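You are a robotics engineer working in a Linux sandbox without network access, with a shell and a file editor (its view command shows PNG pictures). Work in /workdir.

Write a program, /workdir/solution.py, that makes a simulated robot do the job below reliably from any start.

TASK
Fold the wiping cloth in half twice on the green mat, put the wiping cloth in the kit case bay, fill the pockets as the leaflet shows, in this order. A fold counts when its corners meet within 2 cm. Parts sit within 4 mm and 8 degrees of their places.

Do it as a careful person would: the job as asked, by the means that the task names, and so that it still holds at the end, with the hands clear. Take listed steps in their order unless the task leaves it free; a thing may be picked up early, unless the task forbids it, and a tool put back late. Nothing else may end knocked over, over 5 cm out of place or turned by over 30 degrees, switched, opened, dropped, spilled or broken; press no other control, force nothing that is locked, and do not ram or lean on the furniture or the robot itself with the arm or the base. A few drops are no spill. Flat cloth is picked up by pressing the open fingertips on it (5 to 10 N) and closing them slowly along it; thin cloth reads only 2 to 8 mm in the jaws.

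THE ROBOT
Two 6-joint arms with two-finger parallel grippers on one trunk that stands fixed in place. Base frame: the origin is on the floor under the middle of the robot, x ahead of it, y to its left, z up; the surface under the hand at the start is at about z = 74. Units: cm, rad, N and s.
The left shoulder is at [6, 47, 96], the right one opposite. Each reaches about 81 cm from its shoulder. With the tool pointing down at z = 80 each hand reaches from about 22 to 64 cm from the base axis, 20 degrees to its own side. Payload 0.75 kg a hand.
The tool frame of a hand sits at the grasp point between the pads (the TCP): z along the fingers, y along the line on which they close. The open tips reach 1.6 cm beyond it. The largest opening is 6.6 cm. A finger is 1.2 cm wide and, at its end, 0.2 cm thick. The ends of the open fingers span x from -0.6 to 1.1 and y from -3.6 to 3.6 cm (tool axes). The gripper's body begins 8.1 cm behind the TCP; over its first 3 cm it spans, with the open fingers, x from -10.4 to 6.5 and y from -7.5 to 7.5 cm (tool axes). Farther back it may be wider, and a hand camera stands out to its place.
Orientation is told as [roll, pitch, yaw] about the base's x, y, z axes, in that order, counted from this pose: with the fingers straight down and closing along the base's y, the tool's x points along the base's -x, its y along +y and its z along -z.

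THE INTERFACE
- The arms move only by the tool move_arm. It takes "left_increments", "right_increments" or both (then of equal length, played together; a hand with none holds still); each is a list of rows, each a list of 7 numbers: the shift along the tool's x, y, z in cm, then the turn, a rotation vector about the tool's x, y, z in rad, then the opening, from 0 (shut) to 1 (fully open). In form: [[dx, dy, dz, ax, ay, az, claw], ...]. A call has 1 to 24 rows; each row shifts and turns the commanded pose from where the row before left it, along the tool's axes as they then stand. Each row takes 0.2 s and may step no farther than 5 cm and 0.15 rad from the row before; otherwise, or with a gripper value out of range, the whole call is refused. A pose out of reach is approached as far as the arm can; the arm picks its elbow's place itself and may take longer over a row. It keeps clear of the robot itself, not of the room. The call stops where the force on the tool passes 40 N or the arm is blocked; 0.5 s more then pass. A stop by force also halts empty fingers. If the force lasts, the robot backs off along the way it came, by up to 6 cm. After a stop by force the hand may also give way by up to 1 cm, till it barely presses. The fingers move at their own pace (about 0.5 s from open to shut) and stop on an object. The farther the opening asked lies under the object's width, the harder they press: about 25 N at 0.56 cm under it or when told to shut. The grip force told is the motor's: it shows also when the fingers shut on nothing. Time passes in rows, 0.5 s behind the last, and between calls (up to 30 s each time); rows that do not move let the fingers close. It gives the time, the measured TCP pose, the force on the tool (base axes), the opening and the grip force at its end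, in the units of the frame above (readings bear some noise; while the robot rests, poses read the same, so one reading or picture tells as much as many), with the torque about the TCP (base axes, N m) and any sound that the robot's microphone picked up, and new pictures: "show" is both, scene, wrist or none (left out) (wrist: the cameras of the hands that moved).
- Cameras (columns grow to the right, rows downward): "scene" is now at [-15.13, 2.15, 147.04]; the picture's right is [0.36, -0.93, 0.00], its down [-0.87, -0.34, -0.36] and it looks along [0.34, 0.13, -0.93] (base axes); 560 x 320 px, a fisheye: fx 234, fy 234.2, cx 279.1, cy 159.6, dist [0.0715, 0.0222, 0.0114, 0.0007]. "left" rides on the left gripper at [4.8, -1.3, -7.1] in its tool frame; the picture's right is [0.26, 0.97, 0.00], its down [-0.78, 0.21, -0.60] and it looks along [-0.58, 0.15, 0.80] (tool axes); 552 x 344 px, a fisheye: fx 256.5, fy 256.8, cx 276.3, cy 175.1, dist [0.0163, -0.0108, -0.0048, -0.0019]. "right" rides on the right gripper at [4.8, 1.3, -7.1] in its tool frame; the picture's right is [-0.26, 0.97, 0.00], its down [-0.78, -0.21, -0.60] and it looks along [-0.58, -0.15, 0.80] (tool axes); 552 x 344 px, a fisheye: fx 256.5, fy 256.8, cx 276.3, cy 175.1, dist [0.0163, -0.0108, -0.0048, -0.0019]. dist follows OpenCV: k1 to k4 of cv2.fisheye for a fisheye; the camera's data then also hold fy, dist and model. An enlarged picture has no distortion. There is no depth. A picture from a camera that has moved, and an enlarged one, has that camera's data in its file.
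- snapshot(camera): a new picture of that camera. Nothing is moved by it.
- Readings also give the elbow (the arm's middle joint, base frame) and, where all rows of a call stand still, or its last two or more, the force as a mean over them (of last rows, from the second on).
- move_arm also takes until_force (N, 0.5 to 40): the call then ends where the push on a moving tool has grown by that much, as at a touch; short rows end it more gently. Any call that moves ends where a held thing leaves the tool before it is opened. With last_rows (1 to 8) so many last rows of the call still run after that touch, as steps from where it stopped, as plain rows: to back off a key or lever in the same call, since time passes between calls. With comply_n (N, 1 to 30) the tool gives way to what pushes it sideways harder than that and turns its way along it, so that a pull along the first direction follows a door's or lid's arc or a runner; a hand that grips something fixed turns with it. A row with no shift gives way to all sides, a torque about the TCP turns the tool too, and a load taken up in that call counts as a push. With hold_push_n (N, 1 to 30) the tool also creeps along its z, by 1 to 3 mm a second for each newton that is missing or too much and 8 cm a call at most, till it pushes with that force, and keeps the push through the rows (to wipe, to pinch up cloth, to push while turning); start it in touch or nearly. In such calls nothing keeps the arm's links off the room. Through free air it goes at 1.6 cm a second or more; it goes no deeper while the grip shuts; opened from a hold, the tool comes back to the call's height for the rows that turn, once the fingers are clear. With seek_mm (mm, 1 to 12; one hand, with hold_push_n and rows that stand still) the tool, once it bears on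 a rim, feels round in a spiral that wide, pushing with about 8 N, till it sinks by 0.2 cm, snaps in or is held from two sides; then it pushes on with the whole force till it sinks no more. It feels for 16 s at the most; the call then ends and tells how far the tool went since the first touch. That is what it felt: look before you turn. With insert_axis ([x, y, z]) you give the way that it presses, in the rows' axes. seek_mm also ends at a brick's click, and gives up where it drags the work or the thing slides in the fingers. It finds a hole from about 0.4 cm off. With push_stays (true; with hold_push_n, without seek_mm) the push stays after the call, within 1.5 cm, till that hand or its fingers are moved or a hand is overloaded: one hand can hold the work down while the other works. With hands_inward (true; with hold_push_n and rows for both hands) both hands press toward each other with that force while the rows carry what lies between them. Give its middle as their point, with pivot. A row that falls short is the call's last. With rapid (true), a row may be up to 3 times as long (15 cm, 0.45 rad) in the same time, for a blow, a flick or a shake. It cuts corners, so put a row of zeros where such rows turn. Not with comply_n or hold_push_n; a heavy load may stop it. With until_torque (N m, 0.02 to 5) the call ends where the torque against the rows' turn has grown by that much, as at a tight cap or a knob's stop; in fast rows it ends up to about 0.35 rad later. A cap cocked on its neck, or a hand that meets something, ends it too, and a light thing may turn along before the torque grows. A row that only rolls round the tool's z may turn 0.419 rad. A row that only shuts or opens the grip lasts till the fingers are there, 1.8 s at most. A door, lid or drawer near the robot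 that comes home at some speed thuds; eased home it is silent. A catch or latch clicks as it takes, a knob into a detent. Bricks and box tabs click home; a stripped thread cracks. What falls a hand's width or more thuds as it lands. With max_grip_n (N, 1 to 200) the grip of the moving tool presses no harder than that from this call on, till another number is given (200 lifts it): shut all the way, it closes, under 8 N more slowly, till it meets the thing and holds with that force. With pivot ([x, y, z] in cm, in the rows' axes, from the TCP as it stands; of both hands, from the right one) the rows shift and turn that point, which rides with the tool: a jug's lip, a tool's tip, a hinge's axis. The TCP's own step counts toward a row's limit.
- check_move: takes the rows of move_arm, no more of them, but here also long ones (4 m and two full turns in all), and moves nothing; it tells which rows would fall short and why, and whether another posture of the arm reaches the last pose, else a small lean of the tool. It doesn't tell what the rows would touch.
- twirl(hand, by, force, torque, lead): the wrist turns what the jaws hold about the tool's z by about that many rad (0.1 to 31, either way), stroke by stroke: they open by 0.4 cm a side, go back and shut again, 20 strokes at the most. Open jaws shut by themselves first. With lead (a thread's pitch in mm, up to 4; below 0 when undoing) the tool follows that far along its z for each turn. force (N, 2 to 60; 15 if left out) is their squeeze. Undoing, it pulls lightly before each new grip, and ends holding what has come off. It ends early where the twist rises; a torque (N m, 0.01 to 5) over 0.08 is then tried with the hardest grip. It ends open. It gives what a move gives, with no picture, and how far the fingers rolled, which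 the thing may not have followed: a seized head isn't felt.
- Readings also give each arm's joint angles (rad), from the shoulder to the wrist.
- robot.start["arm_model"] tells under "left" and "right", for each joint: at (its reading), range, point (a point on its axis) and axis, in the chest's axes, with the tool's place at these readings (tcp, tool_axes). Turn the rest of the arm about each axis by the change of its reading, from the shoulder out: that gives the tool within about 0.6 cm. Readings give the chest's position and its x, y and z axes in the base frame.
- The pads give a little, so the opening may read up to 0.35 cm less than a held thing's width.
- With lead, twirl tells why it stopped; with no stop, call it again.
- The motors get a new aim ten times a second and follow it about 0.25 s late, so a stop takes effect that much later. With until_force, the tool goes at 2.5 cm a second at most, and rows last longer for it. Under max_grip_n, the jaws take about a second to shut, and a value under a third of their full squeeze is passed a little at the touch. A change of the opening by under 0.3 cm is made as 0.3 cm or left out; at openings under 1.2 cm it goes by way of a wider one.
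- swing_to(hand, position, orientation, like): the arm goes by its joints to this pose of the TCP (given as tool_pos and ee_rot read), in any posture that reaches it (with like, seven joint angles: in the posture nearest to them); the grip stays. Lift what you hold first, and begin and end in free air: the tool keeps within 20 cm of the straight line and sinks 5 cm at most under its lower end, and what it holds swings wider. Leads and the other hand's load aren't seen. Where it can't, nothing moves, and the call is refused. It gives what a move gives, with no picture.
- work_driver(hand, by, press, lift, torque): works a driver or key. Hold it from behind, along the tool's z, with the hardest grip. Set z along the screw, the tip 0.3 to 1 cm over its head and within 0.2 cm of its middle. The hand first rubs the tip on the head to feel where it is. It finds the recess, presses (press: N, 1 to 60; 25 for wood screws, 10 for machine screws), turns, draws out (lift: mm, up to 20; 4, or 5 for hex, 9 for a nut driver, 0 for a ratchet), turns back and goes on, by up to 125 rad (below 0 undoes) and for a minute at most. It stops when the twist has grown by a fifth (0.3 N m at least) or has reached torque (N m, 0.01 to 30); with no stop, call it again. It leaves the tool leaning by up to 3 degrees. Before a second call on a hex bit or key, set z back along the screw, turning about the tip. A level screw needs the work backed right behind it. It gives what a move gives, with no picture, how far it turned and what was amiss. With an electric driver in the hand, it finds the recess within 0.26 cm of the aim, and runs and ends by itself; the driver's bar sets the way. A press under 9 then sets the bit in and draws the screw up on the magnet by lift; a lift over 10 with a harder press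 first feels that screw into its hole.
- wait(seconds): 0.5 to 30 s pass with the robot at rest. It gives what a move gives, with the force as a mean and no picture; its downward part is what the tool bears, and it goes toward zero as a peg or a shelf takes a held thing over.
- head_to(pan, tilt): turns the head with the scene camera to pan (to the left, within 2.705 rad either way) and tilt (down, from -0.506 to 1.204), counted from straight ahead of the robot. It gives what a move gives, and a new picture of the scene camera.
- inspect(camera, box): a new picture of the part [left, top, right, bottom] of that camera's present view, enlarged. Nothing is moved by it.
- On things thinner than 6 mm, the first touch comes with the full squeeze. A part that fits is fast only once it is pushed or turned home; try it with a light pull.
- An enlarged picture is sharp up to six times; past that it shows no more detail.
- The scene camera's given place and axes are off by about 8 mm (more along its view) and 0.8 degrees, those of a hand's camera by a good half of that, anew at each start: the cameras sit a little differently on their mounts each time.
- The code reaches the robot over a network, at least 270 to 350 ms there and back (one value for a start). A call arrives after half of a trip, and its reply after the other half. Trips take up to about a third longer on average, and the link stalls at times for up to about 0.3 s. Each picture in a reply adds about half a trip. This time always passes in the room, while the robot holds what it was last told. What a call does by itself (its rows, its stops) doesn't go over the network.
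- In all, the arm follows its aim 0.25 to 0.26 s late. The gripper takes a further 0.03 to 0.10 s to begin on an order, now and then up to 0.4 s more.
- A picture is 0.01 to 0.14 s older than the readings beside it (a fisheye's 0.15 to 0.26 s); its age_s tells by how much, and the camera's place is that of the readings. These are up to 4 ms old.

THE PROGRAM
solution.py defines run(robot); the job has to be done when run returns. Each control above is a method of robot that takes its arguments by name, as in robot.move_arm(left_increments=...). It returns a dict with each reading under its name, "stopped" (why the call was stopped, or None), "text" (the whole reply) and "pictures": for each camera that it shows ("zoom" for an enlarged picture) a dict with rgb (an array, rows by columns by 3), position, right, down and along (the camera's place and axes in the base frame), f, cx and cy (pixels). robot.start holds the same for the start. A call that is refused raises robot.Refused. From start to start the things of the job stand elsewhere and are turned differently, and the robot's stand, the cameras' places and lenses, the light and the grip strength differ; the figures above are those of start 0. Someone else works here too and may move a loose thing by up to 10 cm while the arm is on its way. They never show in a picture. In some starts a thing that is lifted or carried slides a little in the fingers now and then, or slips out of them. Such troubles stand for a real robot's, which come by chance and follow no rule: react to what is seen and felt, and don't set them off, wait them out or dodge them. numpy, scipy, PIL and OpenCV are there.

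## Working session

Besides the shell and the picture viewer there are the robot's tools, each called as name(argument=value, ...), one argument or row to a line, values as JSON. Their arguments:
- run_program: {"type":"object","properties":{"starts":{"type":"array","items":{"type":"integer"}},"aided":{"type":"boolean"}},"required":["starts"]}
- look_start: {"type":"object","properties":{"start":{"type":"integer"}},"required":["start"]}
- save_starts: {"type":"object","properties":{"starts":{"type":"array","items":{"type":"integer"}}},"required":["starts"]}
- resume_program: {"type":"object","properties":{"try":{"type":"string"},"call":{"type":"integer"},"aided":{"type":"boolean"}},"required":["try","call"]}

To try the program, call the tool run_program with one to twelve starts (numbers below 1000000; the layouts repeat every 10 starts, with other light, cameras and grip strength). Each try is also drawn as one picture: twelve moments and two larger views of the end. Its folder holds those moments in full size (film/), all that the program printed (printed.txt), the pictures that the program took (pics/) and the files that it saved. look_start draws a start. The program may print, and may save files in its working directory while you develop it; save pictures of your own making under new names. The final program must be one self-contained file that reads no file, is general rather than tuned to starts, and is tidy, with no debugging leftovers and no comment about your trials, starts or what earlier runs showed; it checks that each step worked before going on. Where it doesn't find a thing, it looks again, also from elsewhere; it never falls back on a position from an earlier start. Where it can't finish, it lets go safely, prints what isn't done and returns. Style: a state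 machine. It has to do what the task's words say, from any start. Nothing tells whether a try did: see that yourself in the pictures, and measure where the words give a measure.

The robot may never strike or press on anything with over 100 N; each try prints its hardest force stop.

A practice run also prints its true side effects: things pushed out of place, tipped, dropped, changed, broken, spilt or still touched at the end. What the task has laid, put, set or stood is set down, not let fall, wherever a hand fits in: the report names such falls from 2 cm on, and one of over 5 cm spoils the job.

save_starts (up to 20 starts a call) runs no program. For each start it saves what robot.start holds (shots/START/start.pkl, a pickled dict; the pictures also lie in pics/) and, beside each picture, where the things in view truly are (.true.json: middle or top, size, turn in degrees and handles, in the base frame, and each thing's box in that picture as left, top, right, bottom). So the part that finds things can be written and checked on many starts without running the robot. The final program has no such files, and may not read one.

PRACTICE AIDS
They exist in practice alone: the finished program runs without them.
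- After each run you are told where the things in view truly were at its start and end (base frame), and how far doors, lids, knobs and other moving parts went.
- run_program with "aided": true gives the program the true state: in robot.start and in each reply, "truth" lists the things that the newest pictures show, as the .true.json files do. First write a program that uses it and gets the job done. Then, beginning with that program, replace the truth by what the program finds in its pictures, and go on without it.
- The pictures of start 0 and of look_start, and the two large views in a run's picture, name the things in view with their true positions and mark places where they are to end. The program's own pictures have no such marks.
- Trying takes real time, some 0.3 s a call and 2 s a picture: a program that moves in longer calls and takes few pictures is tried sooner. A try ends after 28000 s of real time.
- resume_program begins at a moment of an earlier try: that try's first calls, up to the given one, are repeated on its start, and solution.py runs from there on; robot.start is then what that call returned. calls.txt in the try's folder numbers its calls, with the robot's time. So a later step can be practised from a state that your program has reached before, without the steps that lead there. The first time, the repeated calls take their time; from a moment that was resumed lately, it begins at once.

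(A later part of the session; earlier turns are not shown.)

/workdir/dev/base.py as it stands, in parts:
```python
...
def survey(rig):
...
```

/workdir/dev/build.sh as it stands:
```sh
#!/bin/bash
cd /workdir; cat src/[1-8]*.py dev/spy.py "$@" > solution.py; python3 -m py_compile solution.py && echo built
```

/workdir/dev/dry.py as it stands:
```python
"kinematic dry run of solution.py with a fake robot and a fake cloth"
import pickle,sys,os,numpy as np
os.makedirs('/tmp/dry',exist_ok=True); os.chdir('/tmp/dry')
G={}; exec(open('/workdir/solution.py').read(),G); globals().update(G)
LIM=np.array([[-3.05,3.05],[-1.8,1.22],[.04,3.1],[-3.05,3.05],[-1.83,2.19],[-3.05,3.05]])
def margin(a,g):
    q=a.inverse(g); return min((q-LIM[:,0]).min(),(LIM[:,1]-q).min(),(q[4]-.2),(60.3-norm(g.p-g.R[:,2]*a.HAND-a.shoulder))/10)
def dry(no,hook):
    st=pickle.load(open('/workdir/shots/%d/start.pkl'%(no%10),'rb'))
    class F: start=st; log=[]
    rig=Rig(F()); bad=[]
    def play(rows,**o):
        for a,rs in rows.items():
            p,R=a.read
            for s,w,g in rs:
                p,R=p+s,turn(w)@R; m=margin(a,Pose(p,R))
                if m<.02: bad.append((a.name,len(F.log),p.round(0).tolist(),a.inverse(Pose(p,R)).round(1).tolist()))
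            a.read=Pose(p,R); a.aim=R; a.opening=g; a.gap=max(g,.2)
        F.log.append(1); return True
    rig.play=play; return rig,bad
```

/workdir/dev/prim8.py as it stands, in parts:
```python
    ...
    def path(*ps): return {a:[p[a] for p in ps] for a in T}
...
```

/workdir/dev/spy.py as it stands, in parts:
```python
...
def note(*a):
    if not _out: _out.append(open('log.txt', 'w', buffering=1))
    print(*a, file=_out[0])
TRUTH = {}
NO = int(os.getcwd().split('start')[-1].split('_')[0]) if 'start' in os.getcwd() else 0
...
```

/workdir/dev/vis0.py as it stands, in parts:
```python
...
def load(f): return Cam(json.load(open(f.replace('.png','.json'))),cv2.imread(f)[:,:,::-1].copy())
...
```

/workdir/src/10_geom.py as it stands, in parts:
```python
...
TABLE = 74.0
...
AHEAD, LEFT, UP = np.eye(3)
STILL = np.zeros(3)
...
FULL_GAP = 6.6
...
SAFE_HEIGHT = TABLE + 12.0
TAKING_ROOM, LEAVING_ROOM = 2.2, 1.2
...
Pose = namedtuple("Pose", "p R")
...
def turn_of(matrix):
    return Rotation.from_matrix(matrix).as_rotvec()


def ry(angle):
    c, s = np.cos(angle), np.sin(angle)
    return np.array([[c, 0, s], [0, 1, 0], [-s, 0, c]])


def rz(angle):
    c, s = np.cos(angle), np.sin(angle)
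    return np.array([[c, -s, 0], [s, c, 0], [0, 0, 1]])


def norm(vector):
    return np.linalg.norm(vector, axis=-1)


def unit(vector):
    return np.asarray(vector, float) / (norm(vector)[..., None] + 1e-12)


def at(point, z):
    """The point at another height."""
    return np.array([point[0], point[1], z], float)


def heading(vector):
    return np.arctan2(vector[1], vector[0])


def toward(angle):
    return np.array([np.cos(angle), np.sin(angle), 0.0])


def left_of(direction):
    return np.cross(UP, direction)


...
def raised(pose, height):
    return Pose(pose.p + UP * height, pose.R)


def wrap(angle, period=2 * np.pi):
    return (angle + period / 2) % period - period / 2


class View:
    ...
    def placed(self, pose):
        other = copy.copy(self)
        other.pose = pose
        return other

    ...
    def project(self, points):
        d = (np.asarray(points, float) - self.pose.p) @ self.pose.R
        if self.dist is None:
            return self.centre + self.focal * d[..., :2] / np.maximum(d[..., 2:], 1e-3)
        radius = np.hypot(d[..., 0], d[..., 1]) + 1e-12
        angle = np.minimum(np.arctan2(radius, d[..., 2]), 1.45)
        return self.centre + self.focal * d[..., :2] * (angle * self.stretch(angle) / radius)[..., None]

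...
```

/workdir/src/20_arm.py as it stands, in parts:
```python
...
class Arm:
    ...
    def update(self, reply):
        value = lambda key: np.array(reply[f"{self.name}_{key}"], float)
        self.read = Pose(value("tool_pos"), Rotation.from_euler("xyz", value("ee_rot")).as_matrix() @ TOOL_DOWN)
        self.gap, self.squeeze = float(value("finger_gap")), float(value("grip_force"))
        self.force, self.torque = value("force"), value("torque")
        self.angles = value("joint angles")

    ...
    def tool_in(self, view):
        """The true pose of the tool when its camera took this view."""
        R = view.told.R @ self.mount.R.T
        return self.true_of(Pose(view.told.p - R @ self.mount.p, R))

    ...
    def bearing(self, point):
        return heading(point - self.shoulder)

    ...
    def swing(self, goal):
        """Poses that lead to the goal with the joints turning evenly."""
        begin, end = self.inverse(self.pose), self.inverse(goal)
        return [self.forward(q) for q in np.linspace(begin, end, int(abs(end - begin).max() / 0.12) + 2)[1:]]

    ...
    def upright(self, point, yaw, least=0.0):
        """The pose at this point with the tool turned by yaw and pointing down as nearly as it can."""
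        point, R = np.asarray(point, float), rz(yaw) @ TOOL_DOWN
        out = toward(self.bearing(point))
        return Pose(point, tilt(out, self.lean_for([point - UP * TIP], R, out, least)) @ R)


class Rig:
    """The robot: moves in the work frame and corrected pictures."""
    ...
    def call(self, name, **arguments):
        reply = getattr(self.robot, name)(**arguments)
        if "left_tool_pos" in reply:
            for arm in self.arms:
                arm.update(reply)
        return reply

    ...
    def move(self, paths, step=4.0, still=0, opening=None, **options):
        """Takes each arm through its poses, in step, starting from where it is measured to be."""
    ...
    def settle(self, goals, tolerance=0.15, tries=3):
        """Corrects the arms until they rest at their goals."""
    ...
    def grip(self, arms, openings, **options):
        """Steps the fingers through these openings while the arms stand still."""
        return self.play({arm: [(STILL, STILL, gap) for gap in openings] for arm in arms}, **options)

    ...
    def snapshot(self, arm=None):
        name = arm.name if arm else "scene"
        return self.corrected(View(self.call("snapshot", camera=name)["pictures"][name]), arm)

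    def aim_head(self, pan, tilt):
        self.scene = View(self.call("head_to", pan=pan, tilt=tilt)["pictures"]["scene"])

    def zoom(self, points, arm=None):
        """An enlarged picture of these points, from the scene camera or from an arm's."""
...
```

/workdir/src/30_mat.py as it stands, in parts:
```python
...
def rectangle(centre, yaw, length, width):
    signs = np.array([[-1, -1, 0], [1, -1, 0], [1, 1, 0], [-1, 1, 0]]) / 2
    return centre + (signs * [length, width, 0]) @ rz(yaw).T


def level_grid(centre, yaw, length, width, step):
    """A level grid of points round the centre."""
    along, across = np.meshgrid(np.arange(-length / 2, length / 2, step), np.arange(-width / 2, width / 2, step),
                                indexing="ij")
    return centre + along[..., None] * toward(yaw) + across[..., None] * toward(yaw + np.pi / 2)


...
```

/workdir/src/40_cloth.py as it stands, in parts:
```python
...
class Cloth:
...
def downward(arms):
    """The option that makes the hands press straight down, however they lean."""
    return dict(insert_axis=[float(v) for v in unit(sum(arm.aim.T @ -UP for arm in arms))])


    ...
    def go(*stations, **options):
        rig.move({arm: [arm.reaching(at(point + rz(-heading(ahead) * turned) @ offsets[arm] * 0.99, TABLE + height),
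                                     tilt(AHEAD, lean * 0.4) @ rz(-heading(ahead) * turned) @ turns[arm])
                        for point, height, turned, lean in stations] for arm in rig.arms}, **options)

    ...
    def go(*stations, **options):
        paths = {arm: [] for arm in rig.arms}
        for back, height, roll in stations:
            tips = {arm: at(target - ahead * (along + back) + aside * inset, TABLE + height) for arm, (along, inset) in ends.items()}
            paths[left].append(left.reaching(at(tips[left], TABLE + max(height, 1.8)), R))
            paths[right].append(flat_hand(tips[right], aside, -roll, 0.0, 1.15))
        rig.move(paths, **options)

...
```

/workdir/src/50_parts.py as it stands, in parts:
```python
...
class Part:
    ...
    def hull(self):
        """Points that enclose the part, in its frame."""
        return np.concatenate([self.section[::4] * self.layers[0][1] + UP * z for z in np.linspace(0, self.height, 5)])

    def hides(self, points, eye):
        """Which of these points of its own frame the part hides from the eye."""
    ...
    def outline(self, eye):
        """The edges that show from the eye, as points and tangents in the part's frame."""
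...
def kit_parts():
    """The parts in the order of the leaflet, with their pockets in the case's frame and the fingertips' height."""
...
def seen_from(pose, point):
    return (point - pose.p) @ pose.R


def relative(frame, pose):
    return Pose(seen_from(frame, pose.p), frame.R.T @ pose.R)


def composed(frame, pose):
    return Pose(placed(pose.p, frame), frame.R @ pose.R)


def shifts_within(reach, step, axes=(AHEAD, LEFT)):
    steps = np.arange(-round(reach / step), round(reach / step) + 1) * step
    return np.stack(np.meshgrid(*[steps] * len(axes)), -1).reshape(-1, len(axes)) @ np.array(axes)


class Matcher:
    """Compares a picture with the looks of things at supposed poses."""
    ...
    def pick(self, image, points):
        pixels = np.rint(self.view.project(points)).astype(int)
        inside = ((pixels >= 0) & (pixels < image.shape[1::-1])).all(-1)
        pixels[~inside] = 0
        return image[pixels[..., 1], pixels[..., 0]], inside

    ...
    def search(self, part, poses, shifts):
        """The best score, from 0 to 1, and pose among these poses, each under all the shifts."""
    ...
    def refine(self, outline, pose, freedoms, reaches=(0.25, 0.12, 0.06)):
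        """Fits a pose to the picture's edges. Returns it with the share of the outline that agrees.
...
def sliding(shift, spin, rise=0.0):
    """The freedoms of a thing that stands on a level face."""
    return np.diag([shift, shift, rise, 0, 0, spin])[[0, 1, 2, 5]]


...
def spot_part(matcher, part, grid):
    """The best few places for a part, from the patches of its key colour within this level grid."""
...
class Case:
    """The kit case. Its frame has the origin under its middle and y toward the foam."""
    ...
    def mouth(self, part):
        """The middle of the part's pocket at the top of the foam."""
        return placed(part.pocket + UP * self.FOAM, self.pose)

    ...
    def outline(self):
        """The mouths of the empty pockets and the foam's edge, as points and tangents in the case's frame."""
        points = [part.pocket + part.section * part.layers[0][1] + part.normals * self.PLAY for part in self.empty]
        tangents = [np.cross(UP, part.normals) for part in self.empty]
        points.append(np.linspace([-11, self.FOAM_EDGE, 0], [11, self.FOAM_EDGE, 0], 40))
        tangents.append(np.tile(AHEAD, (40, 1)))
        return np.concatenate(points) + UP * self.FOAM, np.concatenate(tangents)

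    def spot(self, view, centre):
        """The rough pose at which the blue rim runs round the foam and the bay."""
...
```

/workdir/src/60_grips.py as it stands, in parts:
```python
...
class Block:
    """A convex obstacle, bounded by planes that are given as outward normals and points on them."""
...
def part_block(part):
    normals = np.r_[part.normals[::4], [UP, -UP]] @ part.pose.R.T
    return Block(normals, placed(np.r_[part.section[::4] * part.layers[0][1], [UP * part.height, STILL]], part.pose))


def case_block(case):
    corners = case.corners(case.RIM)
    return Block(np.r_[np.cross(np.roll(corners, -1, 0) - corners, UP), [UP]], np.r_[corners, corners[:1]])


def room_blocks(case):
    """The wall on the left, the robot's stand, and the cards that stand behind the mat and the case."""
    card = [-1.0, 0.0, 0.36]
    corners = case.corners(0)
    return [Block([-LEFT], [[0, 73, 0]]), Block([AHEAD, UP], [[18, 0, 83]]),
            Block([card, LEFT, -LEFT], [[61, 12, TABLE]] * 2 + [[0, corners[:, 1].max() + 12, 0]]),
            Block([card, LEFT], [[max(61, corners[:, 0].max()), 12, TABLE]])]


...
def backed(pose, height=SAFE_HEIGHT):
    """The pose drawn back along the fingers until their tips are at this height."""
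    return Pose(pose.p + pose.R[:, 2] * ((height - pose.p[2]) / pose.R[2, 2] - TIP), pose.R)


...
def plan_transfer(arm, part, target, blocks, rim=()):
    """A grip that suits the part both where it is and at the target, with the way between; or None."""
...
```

```bash
cd /workdir; cat > src/70_moves.py <<'E'


# ---------------------------------------------------------------- finding parts and pockets

def silhouette(view, part, pose):
    mask = np.zeros(view.rgb.shape[:2], np.uint8)
    cv2.fillConvexPoly(mask, cv2.convexHull(view.project(placed(part.hull(), pose)).astype(np.int32)), 1)
    return mask > 0


def find_parts(rig, parts, centre, length, width):
    """Looks for standing parts in this patch of the table with the scene camera. Returns those that it found."""
    view = rig.zoom(np.r_[rectangle(centre, 0, length, width), rectangle(centre + UP * 10, 0, length, width)])
    matcher = Matcher(view, centre, 0.15)
    grid = level_grid(centre, 0, length + 4, width + 4, 0.4)
    candidates = [(score, part, pose) for part in parts for score, pose in spot_part(matcher, part, grid)]
    found, taken = [], np.zeros(view.rgb.shape[:2], bool)
    for score, part, pose in sorted(candidates, key=lambda each: -each[0]):
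        mask = silhouette(view, part, pose)
        if score > 0.42 and part not in found and (mask & taken).sum() < 0.6 * mask.sum():
            part.pose = matcher.fit(part, pose, sliding(0.4, 0.2))[0]
            found.append(part)
            taken |= mask
    return found


def find_case(rig, case, parts):
    """Finds the case with the scene camera."""
    centre = np.array([46.0, -33.0, TABLE])
    view = rig.zoom(rectangle(centre + UP * 2, 0, 52, 52))
    case.pose = case.spot(view, centre)
    return fit_case(Matcher(view, centre, 0.1), case, parts, sliding(1.0, 0.05), (0.9, 0.5, 0.25, 0.12))


def fit_case(matcher, case, covers, freedoms, reaches):
    """Fits the case's pose to the edges that these (part, pose) pairs leave in view."""
    points, tangents = case.outline()
    world, eye = placed(points, case.pose), matcher.view.pose.p
    shown = matcher.pick(matcher.roots, world)[1]
    for part, pose in covers:
        shown &= ~part.hides(seen_from(pose, world) * [0.85, 0.85, 1], seen_from(pose, eye))
    case.pose, agreement = matcher.refine(lambda _: (points[shown], tangents[shown]), case.pose, freedoms, reaches)
    return agreement


def sight(rig, arm, part):
    """Measures a standing part's pose with the hand's camera. False if it is not where it was."""
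    view = rig.zoom(placed(part.hull(), part.pose) + shifts_within(2.5, 2.5)[:, None][[0, 2, 6, 8]].repeat(15, 0)[:, 0], arm)
    matcher = Matcher(view, part.pose.p + UP * part.hold, 0.08)
    turns = np.linspace(-0.2, 0.2, 5) if part.sides else [0.0]
    score, pose = matcher.search(part, [Pose(part.pose.p, rz(yaw) @ part.pose.R) for yaw in turns], shifts_within(2, 0.12))
    pose, agreement = matcher.fit(part, pose, sliding(0.5, 0.2, 0.3))
    mark(rig, 'sight', part, score, agreement, pose.p - part.pose.p)
    if score < 0.42 or agreement < 0.5:
        return False
    part.pose = pose
    return True


def held_pose(rig, arm, part, held, wide=True):
    """The part's pose in the tool's frame, as the hand's camera shows it, and the matcher of that picture."""
    tool = arm.pose
    view = rig.zoom(placed(part.hull() * [1.7, 1.7, 1.2] - UP * 1.2, composed(tool, held)), arm)
    tool = arm.tool_in(view)
    matcher = Matcher(view, tool.p, 0.04)
    pose, score = composed(tool, held), 1
    if wide:
        poses = [composed(Pose(tool.p, tool.R @ ry(angle)), held) for angle in np.linspace(-0.2, 0.2, 9)]
        score, pose = matcher.search(part, poses, shifts_within(0.8, 0.1, tool.R.T[::2]))
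    pose, agreement = matcher.fit(part, pose, np.diag([0.3, 0.3, 0.3, 0.05, 0.05, 0.05]))
    new = relative(tool, pose)
    mark(rig, 'held', part, score, agreement, new.p, new.p - held.p, np.degrees(turn_of(new.R @ held.R.T)))
    return new, matcher


# ---------------------------------------------------------------- handling parts

def rest(rig, arm):
    """Takes the hand up and to its own side, out of the way of the other hand and of the scene camera."""
    rig.move({arm: arm.swing(arm.upright([26, 60 * arm.side, 102], 0.3 * arm.side))})


def inverted(pose):
    return relative(pose, Pose(STILL, np.eye(3)))


def width_in(part, grip):
    return part.width(unit(at(grip.R[:, 1], 0)))


def take(rig, arm, part, grip):
    """Picks the part up. Returns its pose in the tool's frame, or None."""
    width = width_in(part, grip)
    tool = composed(part.pose, grip)
    rig.move({arm: arm.swing(backed(tool, SAFE_HEIGHT + 5)) + [backed(tool)]}, still=2,
             opening=min(width + TAKING_ROOM, FULL_GAP))
    if not sight(rig, arm, part):
        return None
    tool = composed(part.pose, grip)
    top = placed(part.hull(), part.pose)[:, 2].max()
    err = lambda: ((arm.pose.p - tool.p) @ tool.R, np.degrees(turn_of(tool.R.T @ arm.pose.R)).round(1))
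    rig.move({arm: [backed(tool, top + 2)]}, step=2, still=1); note('   above', *err())
    rig.move({arm: [backed(tool, top + 0.3)]}, step=1, still=1); note('   top', *err())
    rig.move({arm: [tool]}, step=1, still=1); note('   at', *err())
    rig.settle({arm: tool}, 0.25, 2); note('   settled', *err())
    rig.grip([arm], [width + 0.6, 0, 0, 0])
    note('   gap', arm.gap, width, arm.squeeze, *err())
    if abs(arm.gap - width) > 0.6:
        return None
    held = relative(arm.pose, part.pose)
    return Pose(held.p * [1, 0, 1], held.R)


def release(rig, arm, opening):
    rig.grip([arm], [arm.gap + 0.6, opening, opening])
    rig.move({arm: [backed(arm.pose, SAFE_HEIGHT)]}, step=1.2)
    rig.move({arm: [backed(arm.pose, SAFE_HEIGHT + 6)]})


def set_down(rig, arm, part, held, end):
    """Lowers the part until it stands, and lets go."""
    foot = composed(end, held)
    end = composed(Pose(at(foot.p, TABLE), rz(heading(foot.R[:, 0]))), inverted(held))
    for height, step in ((1.6, 1.5), (0.7, 0.5), (0.2, 0.3)):
        rig.move({arm: [raised(end, height)]}, step, still=1)
    z = arm.pose.p[2] - end.p[2]
    rig.grip([arm], [0.0] * 6, hold_push_n=2, **downward([arm]))
    part.pose = composed(arm.pose, held)
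    note('   down', round(z, 2), part.pose.p, np.degrees(part.pose.R[:2, 2]), arm.force)
    part.pose = Pose(at(part.pose.p, TABLE), rz(heading(part.pose.R[:, 0])))
    release(rig, arm, min(arm.gap + TAKING_ROOM, FULL_GAP))
E
cat > dev/p1.py <<'E'
NAMES=['air duster can','swab tube','solvent bottle','grease stick','wipes box','ferrule cleaner','eye loupe','dust cap pot']
STATE={}
def mark(rig,tag,part=None,*a):
    n=len(rig.robot.log); k=NAMES.index(part.name) if part else ''
    note('##',n,'%s%s'%(tag,k),*[round(x,2) if isinstance(x,float) else x for x in a])
def keep(rig,**k):
    STATE[len(rig.robot.log)]={a:tuple(b) for a,b in k.items()}; pickle.dump(STATE,open('state.pkl','wb'))
def tr(part):
    t=TRUTH[part.name]; return t['centre'],t['tilt'],t['foot_top_z']
def insert(rig,part,held,case,seated,end):
    arm=rig.right; v=NO//10%3
    spin=relative(case.pose,composed(end,held)).R; yaw=heading(spin[:,0])
    if part.sides: yaw=np.round(yaw/np.pi)*np.pi
    def goal(h,off=STILL): return composed(composed(case.pose,Pose(part.pocket+UP*(case.FOAM+h),rz(yaw))),inverted(held))._replace() if off is STILL else Pose(goal(h).p+off,goal(h).R)
    def miss():
        f=relative(case.pose,composed(arm.pose,held)); return (f.p-part.pocket-UP*case.FOAM),np.degrees([*f.R[:2,2],wrap(heading(f.R[:,0])-yaw)]).round(1)
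    def shift(h,step=.4):
        f=composed(arm.pose,held).p; rig.move({arm:[Pose(arm.pose.p+case.mouth(part)+UP*h-f,arm.pose.R)]},step,still=2)
    def covers(tool): return [(part,composed(tool,held))]+[(o,composed(case.pose,Pose(o.pocket+UP*case.FLOOR,np.eye(3)))) for o in seated]
    def about_pocket(s,r):
        m=case.mouth(part)-case.pose.p
        return [np.r_[-np.cross(w,m),w] for w in np.diag(r)]+[np.r_[x,0,0,0] for x in np.eye(3)*s]
    old=case.pose; m0=case.mouth(part)
    view=rig.snapshot(arm); keep(rig,held=held,case=case.pose)
    ag=fit_case(Matcher(view,m0,.08),case,covers(arm.tool_in(view)),about_pocket(.7,[.01,.01,.03]),(.9,.5,.25,.12))
    mark(rig,'case',part,ag,case.mouth(part)-m0,np.degrees(turn_of(case.pose.R@old.R.T)))
    side=left_of(toward(arm.bearing(m0)))*.12
    rig.move({arm:[goal(4.5,side*8)]},1.5,still=1); note('   4.5',*miss())
    rig.move({arm:[goal(2.2,side*3)]},.8,still=2); note('   2.2',*miss())
    def both(tag):
        nonlocal held
        held,mt=held_pose(rig,arm,part,held,tag=='lookA'); keep(rig,held=held,case=case.pose); m0=case.mouth(part); old=case.pose
        view=rig.zoom(rectangle(m0,heading(case.pose.R[:,0]),14,14),arm)
        ag=fit_case(Matcher(view,m0,.05),case,covers(arm.tool_in(view)),about_pocket(.3,[.01,.01,.02]),(.4,.2,.1,.06)); keep(rig,held=held,case=case.pose)
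        mark(rig,tag,part,ag,case.mouth(part)-m0,np.degrees(turn_of(case.pose.R@old.R.T)),'miss',*miss())
    both('lookA')
    rig.move({arm:[goal(1.4,side)]},.5,still=2); note('   1.4',*miss())
    shift(.9); note('   0.9',*miss()); shift(.6); note('   0.6',*miss())
    both('lookB')
    for k in range(4):
        shift(.45-.1*k); note('   fine',*miss())
        if norm(miss()[0][:2])<.05: break
    shift(0,.2); note('   0',*miss())
    axis=dict(insert_axis=[float(x) for x in arm.aim.T@-UP])
    rig.grip([arm],[0.]*6,hold_push_n=3,**axis); note('   push',*miss(),arm.force)
    first=miss()[0][2]<-.7
    if not first:
        held,_=held_pose(rig,arm,part,held); keep(rig,held=held,case=case.pose); note('   stuck',*miss())
        r=rig.call('move_arm',right_increments=[[0,0,0,0,0,0,0]]*4,hold_push_n=[3,6,10][v],seek_mm=4,**axis); note('   seek',r['text'].split('\n')[0:3],*miss())
    for k in range(3):
        z=miss()[0][2]
        if z<-3 or z>-.5: break
        rig.grip([arm],[0.]*8,hold_push_n=5,**axis); note('   push',*miss(),arm.force)
        if miss()[0][2]>z-.1: break
    held,_=held_pose(rig,arm,part,held); keep(rig,held=held,case=case.pose); note('   in',*miss())
    z=miss()[0][2]
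    if z>-.5:
        rig.move({arm:[raised(arm.pose,11)]},2); return first,False
    release(rig,arm,min(arm.gap+LEAVING_ROOM,FULL_GAP))
    rig.zoom(rectangle(case.mouth(part),0,10,10),arm); mark(rig,'done',part,*tr(part))
    return first,True
def main(robot):
    rig=Rig(robot); mat=survey(rig); L,R=rig.arms; parts=kit_parts(); case=Case(parts); seated=[]; left=list(parts); res=[]
    rest(rig,L); rest(rig,R)
    rig.aim_head(-.3,.8); note('case',find_case(rig,case,[]),case.pose.p,TRUTH['kit case']['centre'])
    rig.aim_head(.6,.8)
    for part in parts:
        found=find_parts(rig,left,np.array([49,40,74.]),62,46); mark(rig,'scene',part,len(found),len(left))
        if part not in found: res.append('unseen'); left.remove(part); continue
        note('   seen',part.pose.p,*tr(part)); left.remove(part)
        for o in seated: o.pose=composed(case.pose,Pose(o.pocket+UP*case.FLOOR,np.eye(3)))
        blocks=[part_block(o) for o in parts if o is not part and o.pose]+room_blocks(case)
        S=np.array([34,0,74.]); S=Pose(S,rz(R.bearing(S)+np.pi/2))
        plan=plan_transfer(L,part,S,blocks,[case_block(case)])
        if not plan: res.append('noplan'); continue
        held=take(rig,L,part,plan.grip)
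        if not held: res.append('noL'); release(rig,L,6.6); rest(rig,L); continue
        rig.move({L:[plan.path[0]]},1.5,still=1); rig.settle({L:plan.path[0]},1,1)
        held,_=held_pose(rig,L,part,held); keep(rig,held=held)
        ok=rig.move({L:plan.path[1:]},2.5,still=1)
        if L.gap<1: res.append('lostL'); rig.snapshot(L); release(rig,L,6.6); rest(rig,L); continue
        held,_=held_pose(rig,L,part,held); keep(rig,held=held)
        set_down(rig,L,part,held,plan.end); rest(rig,L)
        goal=composed(case.pose,Pose(part.pocket+UP*case.FLOOR,np.eye(3)))
        plan=plan_transfer(R,part,goal,blocks,[case_block(case)])
        if not plan: res.append('noplanR'); break
        held=take(rig,R,part,plan.grip); note('   staged',*tr(part))
        if not held: res.append('noR'); release(rig,R,6.6); rest(rig,R); continue
        rig.move({R:[plan.path[0]]},1.5,still=1); rig.settle({R:plan.path[0]},1,1)
        held,_=held_pose(rig,R,part,held); keep(rig,held=held)
        rig.move({R:plan.path[1:]},2.5,still=2)
        if R.gap<1: res.append('lostR'); rig.snapshot(R); release(rig,R,6.6); rest(rig,R); continue
        first,ok=insert(rig,part,held,case,seated,plan.end); res.append('ok' if first else 'seek' if ok else 'FAIL')
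        if ok: seated.append(part)
        else:
            bay=composed(case.pose,Pose(np.array([-9+6*(len(res)%4),-5-5*(len(res)//5),0]),np.eye(3))).p
            end=Pose(R.pose.p+at(bay-composed(R.pose,held).p,0),R.pose.R); rig.move({R:[end]}); set_down(rig,R,part,held,end)
        rest(rig,R)
    note('RES',res); print(res)
E
python3 - <<'E'
s=open('/workdir/src/60_grips.py').read()
s=s.replace("Block([card, LEFT, -LEFT], [[61, 12, TABLE]] * 2","Block([card, LEFT, -LEFT], [[63, 12, TABLE]] * 2")
open('/workdir/src/60_grips.py','w').write(s)
E
dev/build.sh dev/base.py dev/p1.py
cat > dev/kp.py <<'E'
exec(open('/workdir/dev/dry.py').read())
import json,glob,traceback
for no in map(int,sys.argv[1:]):
    T={}
    for f in sorted(glob.glob(f'/workdir/shots/{no}/pics/*.true.json')):
        d=json.load(open(f)); T.update({t['name']:t for t in (d if isinstance(d,list) else d['things'])})
    rig,bad=dry(no,None); G['TRUTH'].update(T); G['Rig']=lambda r:rig; G['note']=lambda *a:None; G['keep']=lambda *a,**k:None
    rig.zoom=rig.snapshot=lambda *a:rig.right.whole; rig.aim_head=lambda *a:None; G['survey']=lambda r:np.array(T['green mat']['top'])*[1,1,0]
    def fp(rig,ps,*a):
        for p in ps: p.pose=Pose(at(T[p.name]['centre'],74),rz(np.radians(T[p.name]['yaw'])))
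        return list(ps)
    def fc(rig,C,*a): C.pose=Pose(at(T['kit case']['centre'],74),rz(np.radians(T['kit case']['yaw'])))
    G['find_parts']=fp; G['find_case']=fc; G['fit_case']=lambda *a:1.; G['Matcher']=lambda *a:None
    def si(rig,arm,part): si.p=part; return True
    G['sight']=si; G['held_pose']=lambda rig,arm,part,held,w=1:(held,None)
    play0=rig.play
    def play(rows,**o):
        if 'hold_push_n' in o and rig.right in rows: rows={rig.right:[(-UP*1.6,STILL,0.)]}
        r=play0(rows,**o)
        for a in rows:
            if a.opening==0: a.gap=si.p.width(unit(at(si.p.pose.R.T@a.pose.R[:,1],0))) if a.gap<1 and not hasattr(a,'w') else a.w; a.w=a.gap
            elif hasattr(a,'w'): del a.w
        return r
    rig.play=play
    try: G['main'](None)
    except Exception: print(no,traceback.format_exc()[-500:])
    seen=set()
    for b in bad:
        if (b[0],b[1]//4) not in seen: print(no,b); seen.add((b[0],b[1]//4))
E
python3 dev/kp.py 0 1 2 3 4 5 6 7 8 9
```

```text
built
['ok', 'ok', 'ok', 'ok', 'ok', 'ok', 'ok', 'ok']
['ok', 'ok', 'ok', 'ok', 'ok', 'ok', 'ok', 'ok']
['ok', 'ok', 'ok', 'ok', 'ok', 'ok', 'ok', 'ok']
['ok', 'ok', 'ok', 'ok', 'ok', 'ok', 'ok', 'ok']
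['ok', 'ok', 'ok', 'ok', 'ok', 'ok', 'ok', 'ok']
['ok', 'ok', 'ok', 'ok', 'ok', 'ok', 'ok', 'ok']
['ok', 'ok', 'ok', 'ok', 'ok', 'ok', 'ok', 'ok']
['ok', 'ok', 'ok', 'ok', 'ok', 'ok', 'ok', 'ok']
['ok', 'ok', 'ok', 'ok', 'ok', 'ok', 'ok', 'ok']
['ok', 'ok', 'ok', 'ok', 'ok', 'ok', 'noplan', 'ok']
```

```bash
cd /workdir; python3 - <<'E'
s=open('/workdir/src/70_moves.py').read()
s=s.replace("view = rig.zoom(placed(part.hull(), part.pose) + shifts_within(2.5, 2.5)[:, None][[0, 2, 6, 8]].repeat(15, 0)[:, 0], arm)",
"view = rig.zoom(np.concatenate(placed(part.hull(), part.pose) + shifts_within(2, 2)[:, None]), arm)")
open('/workdir/src/70_moves.py','w').write(s)
E
dev/build.sh dev/base.py dev/p1.py
```

```text
built
```

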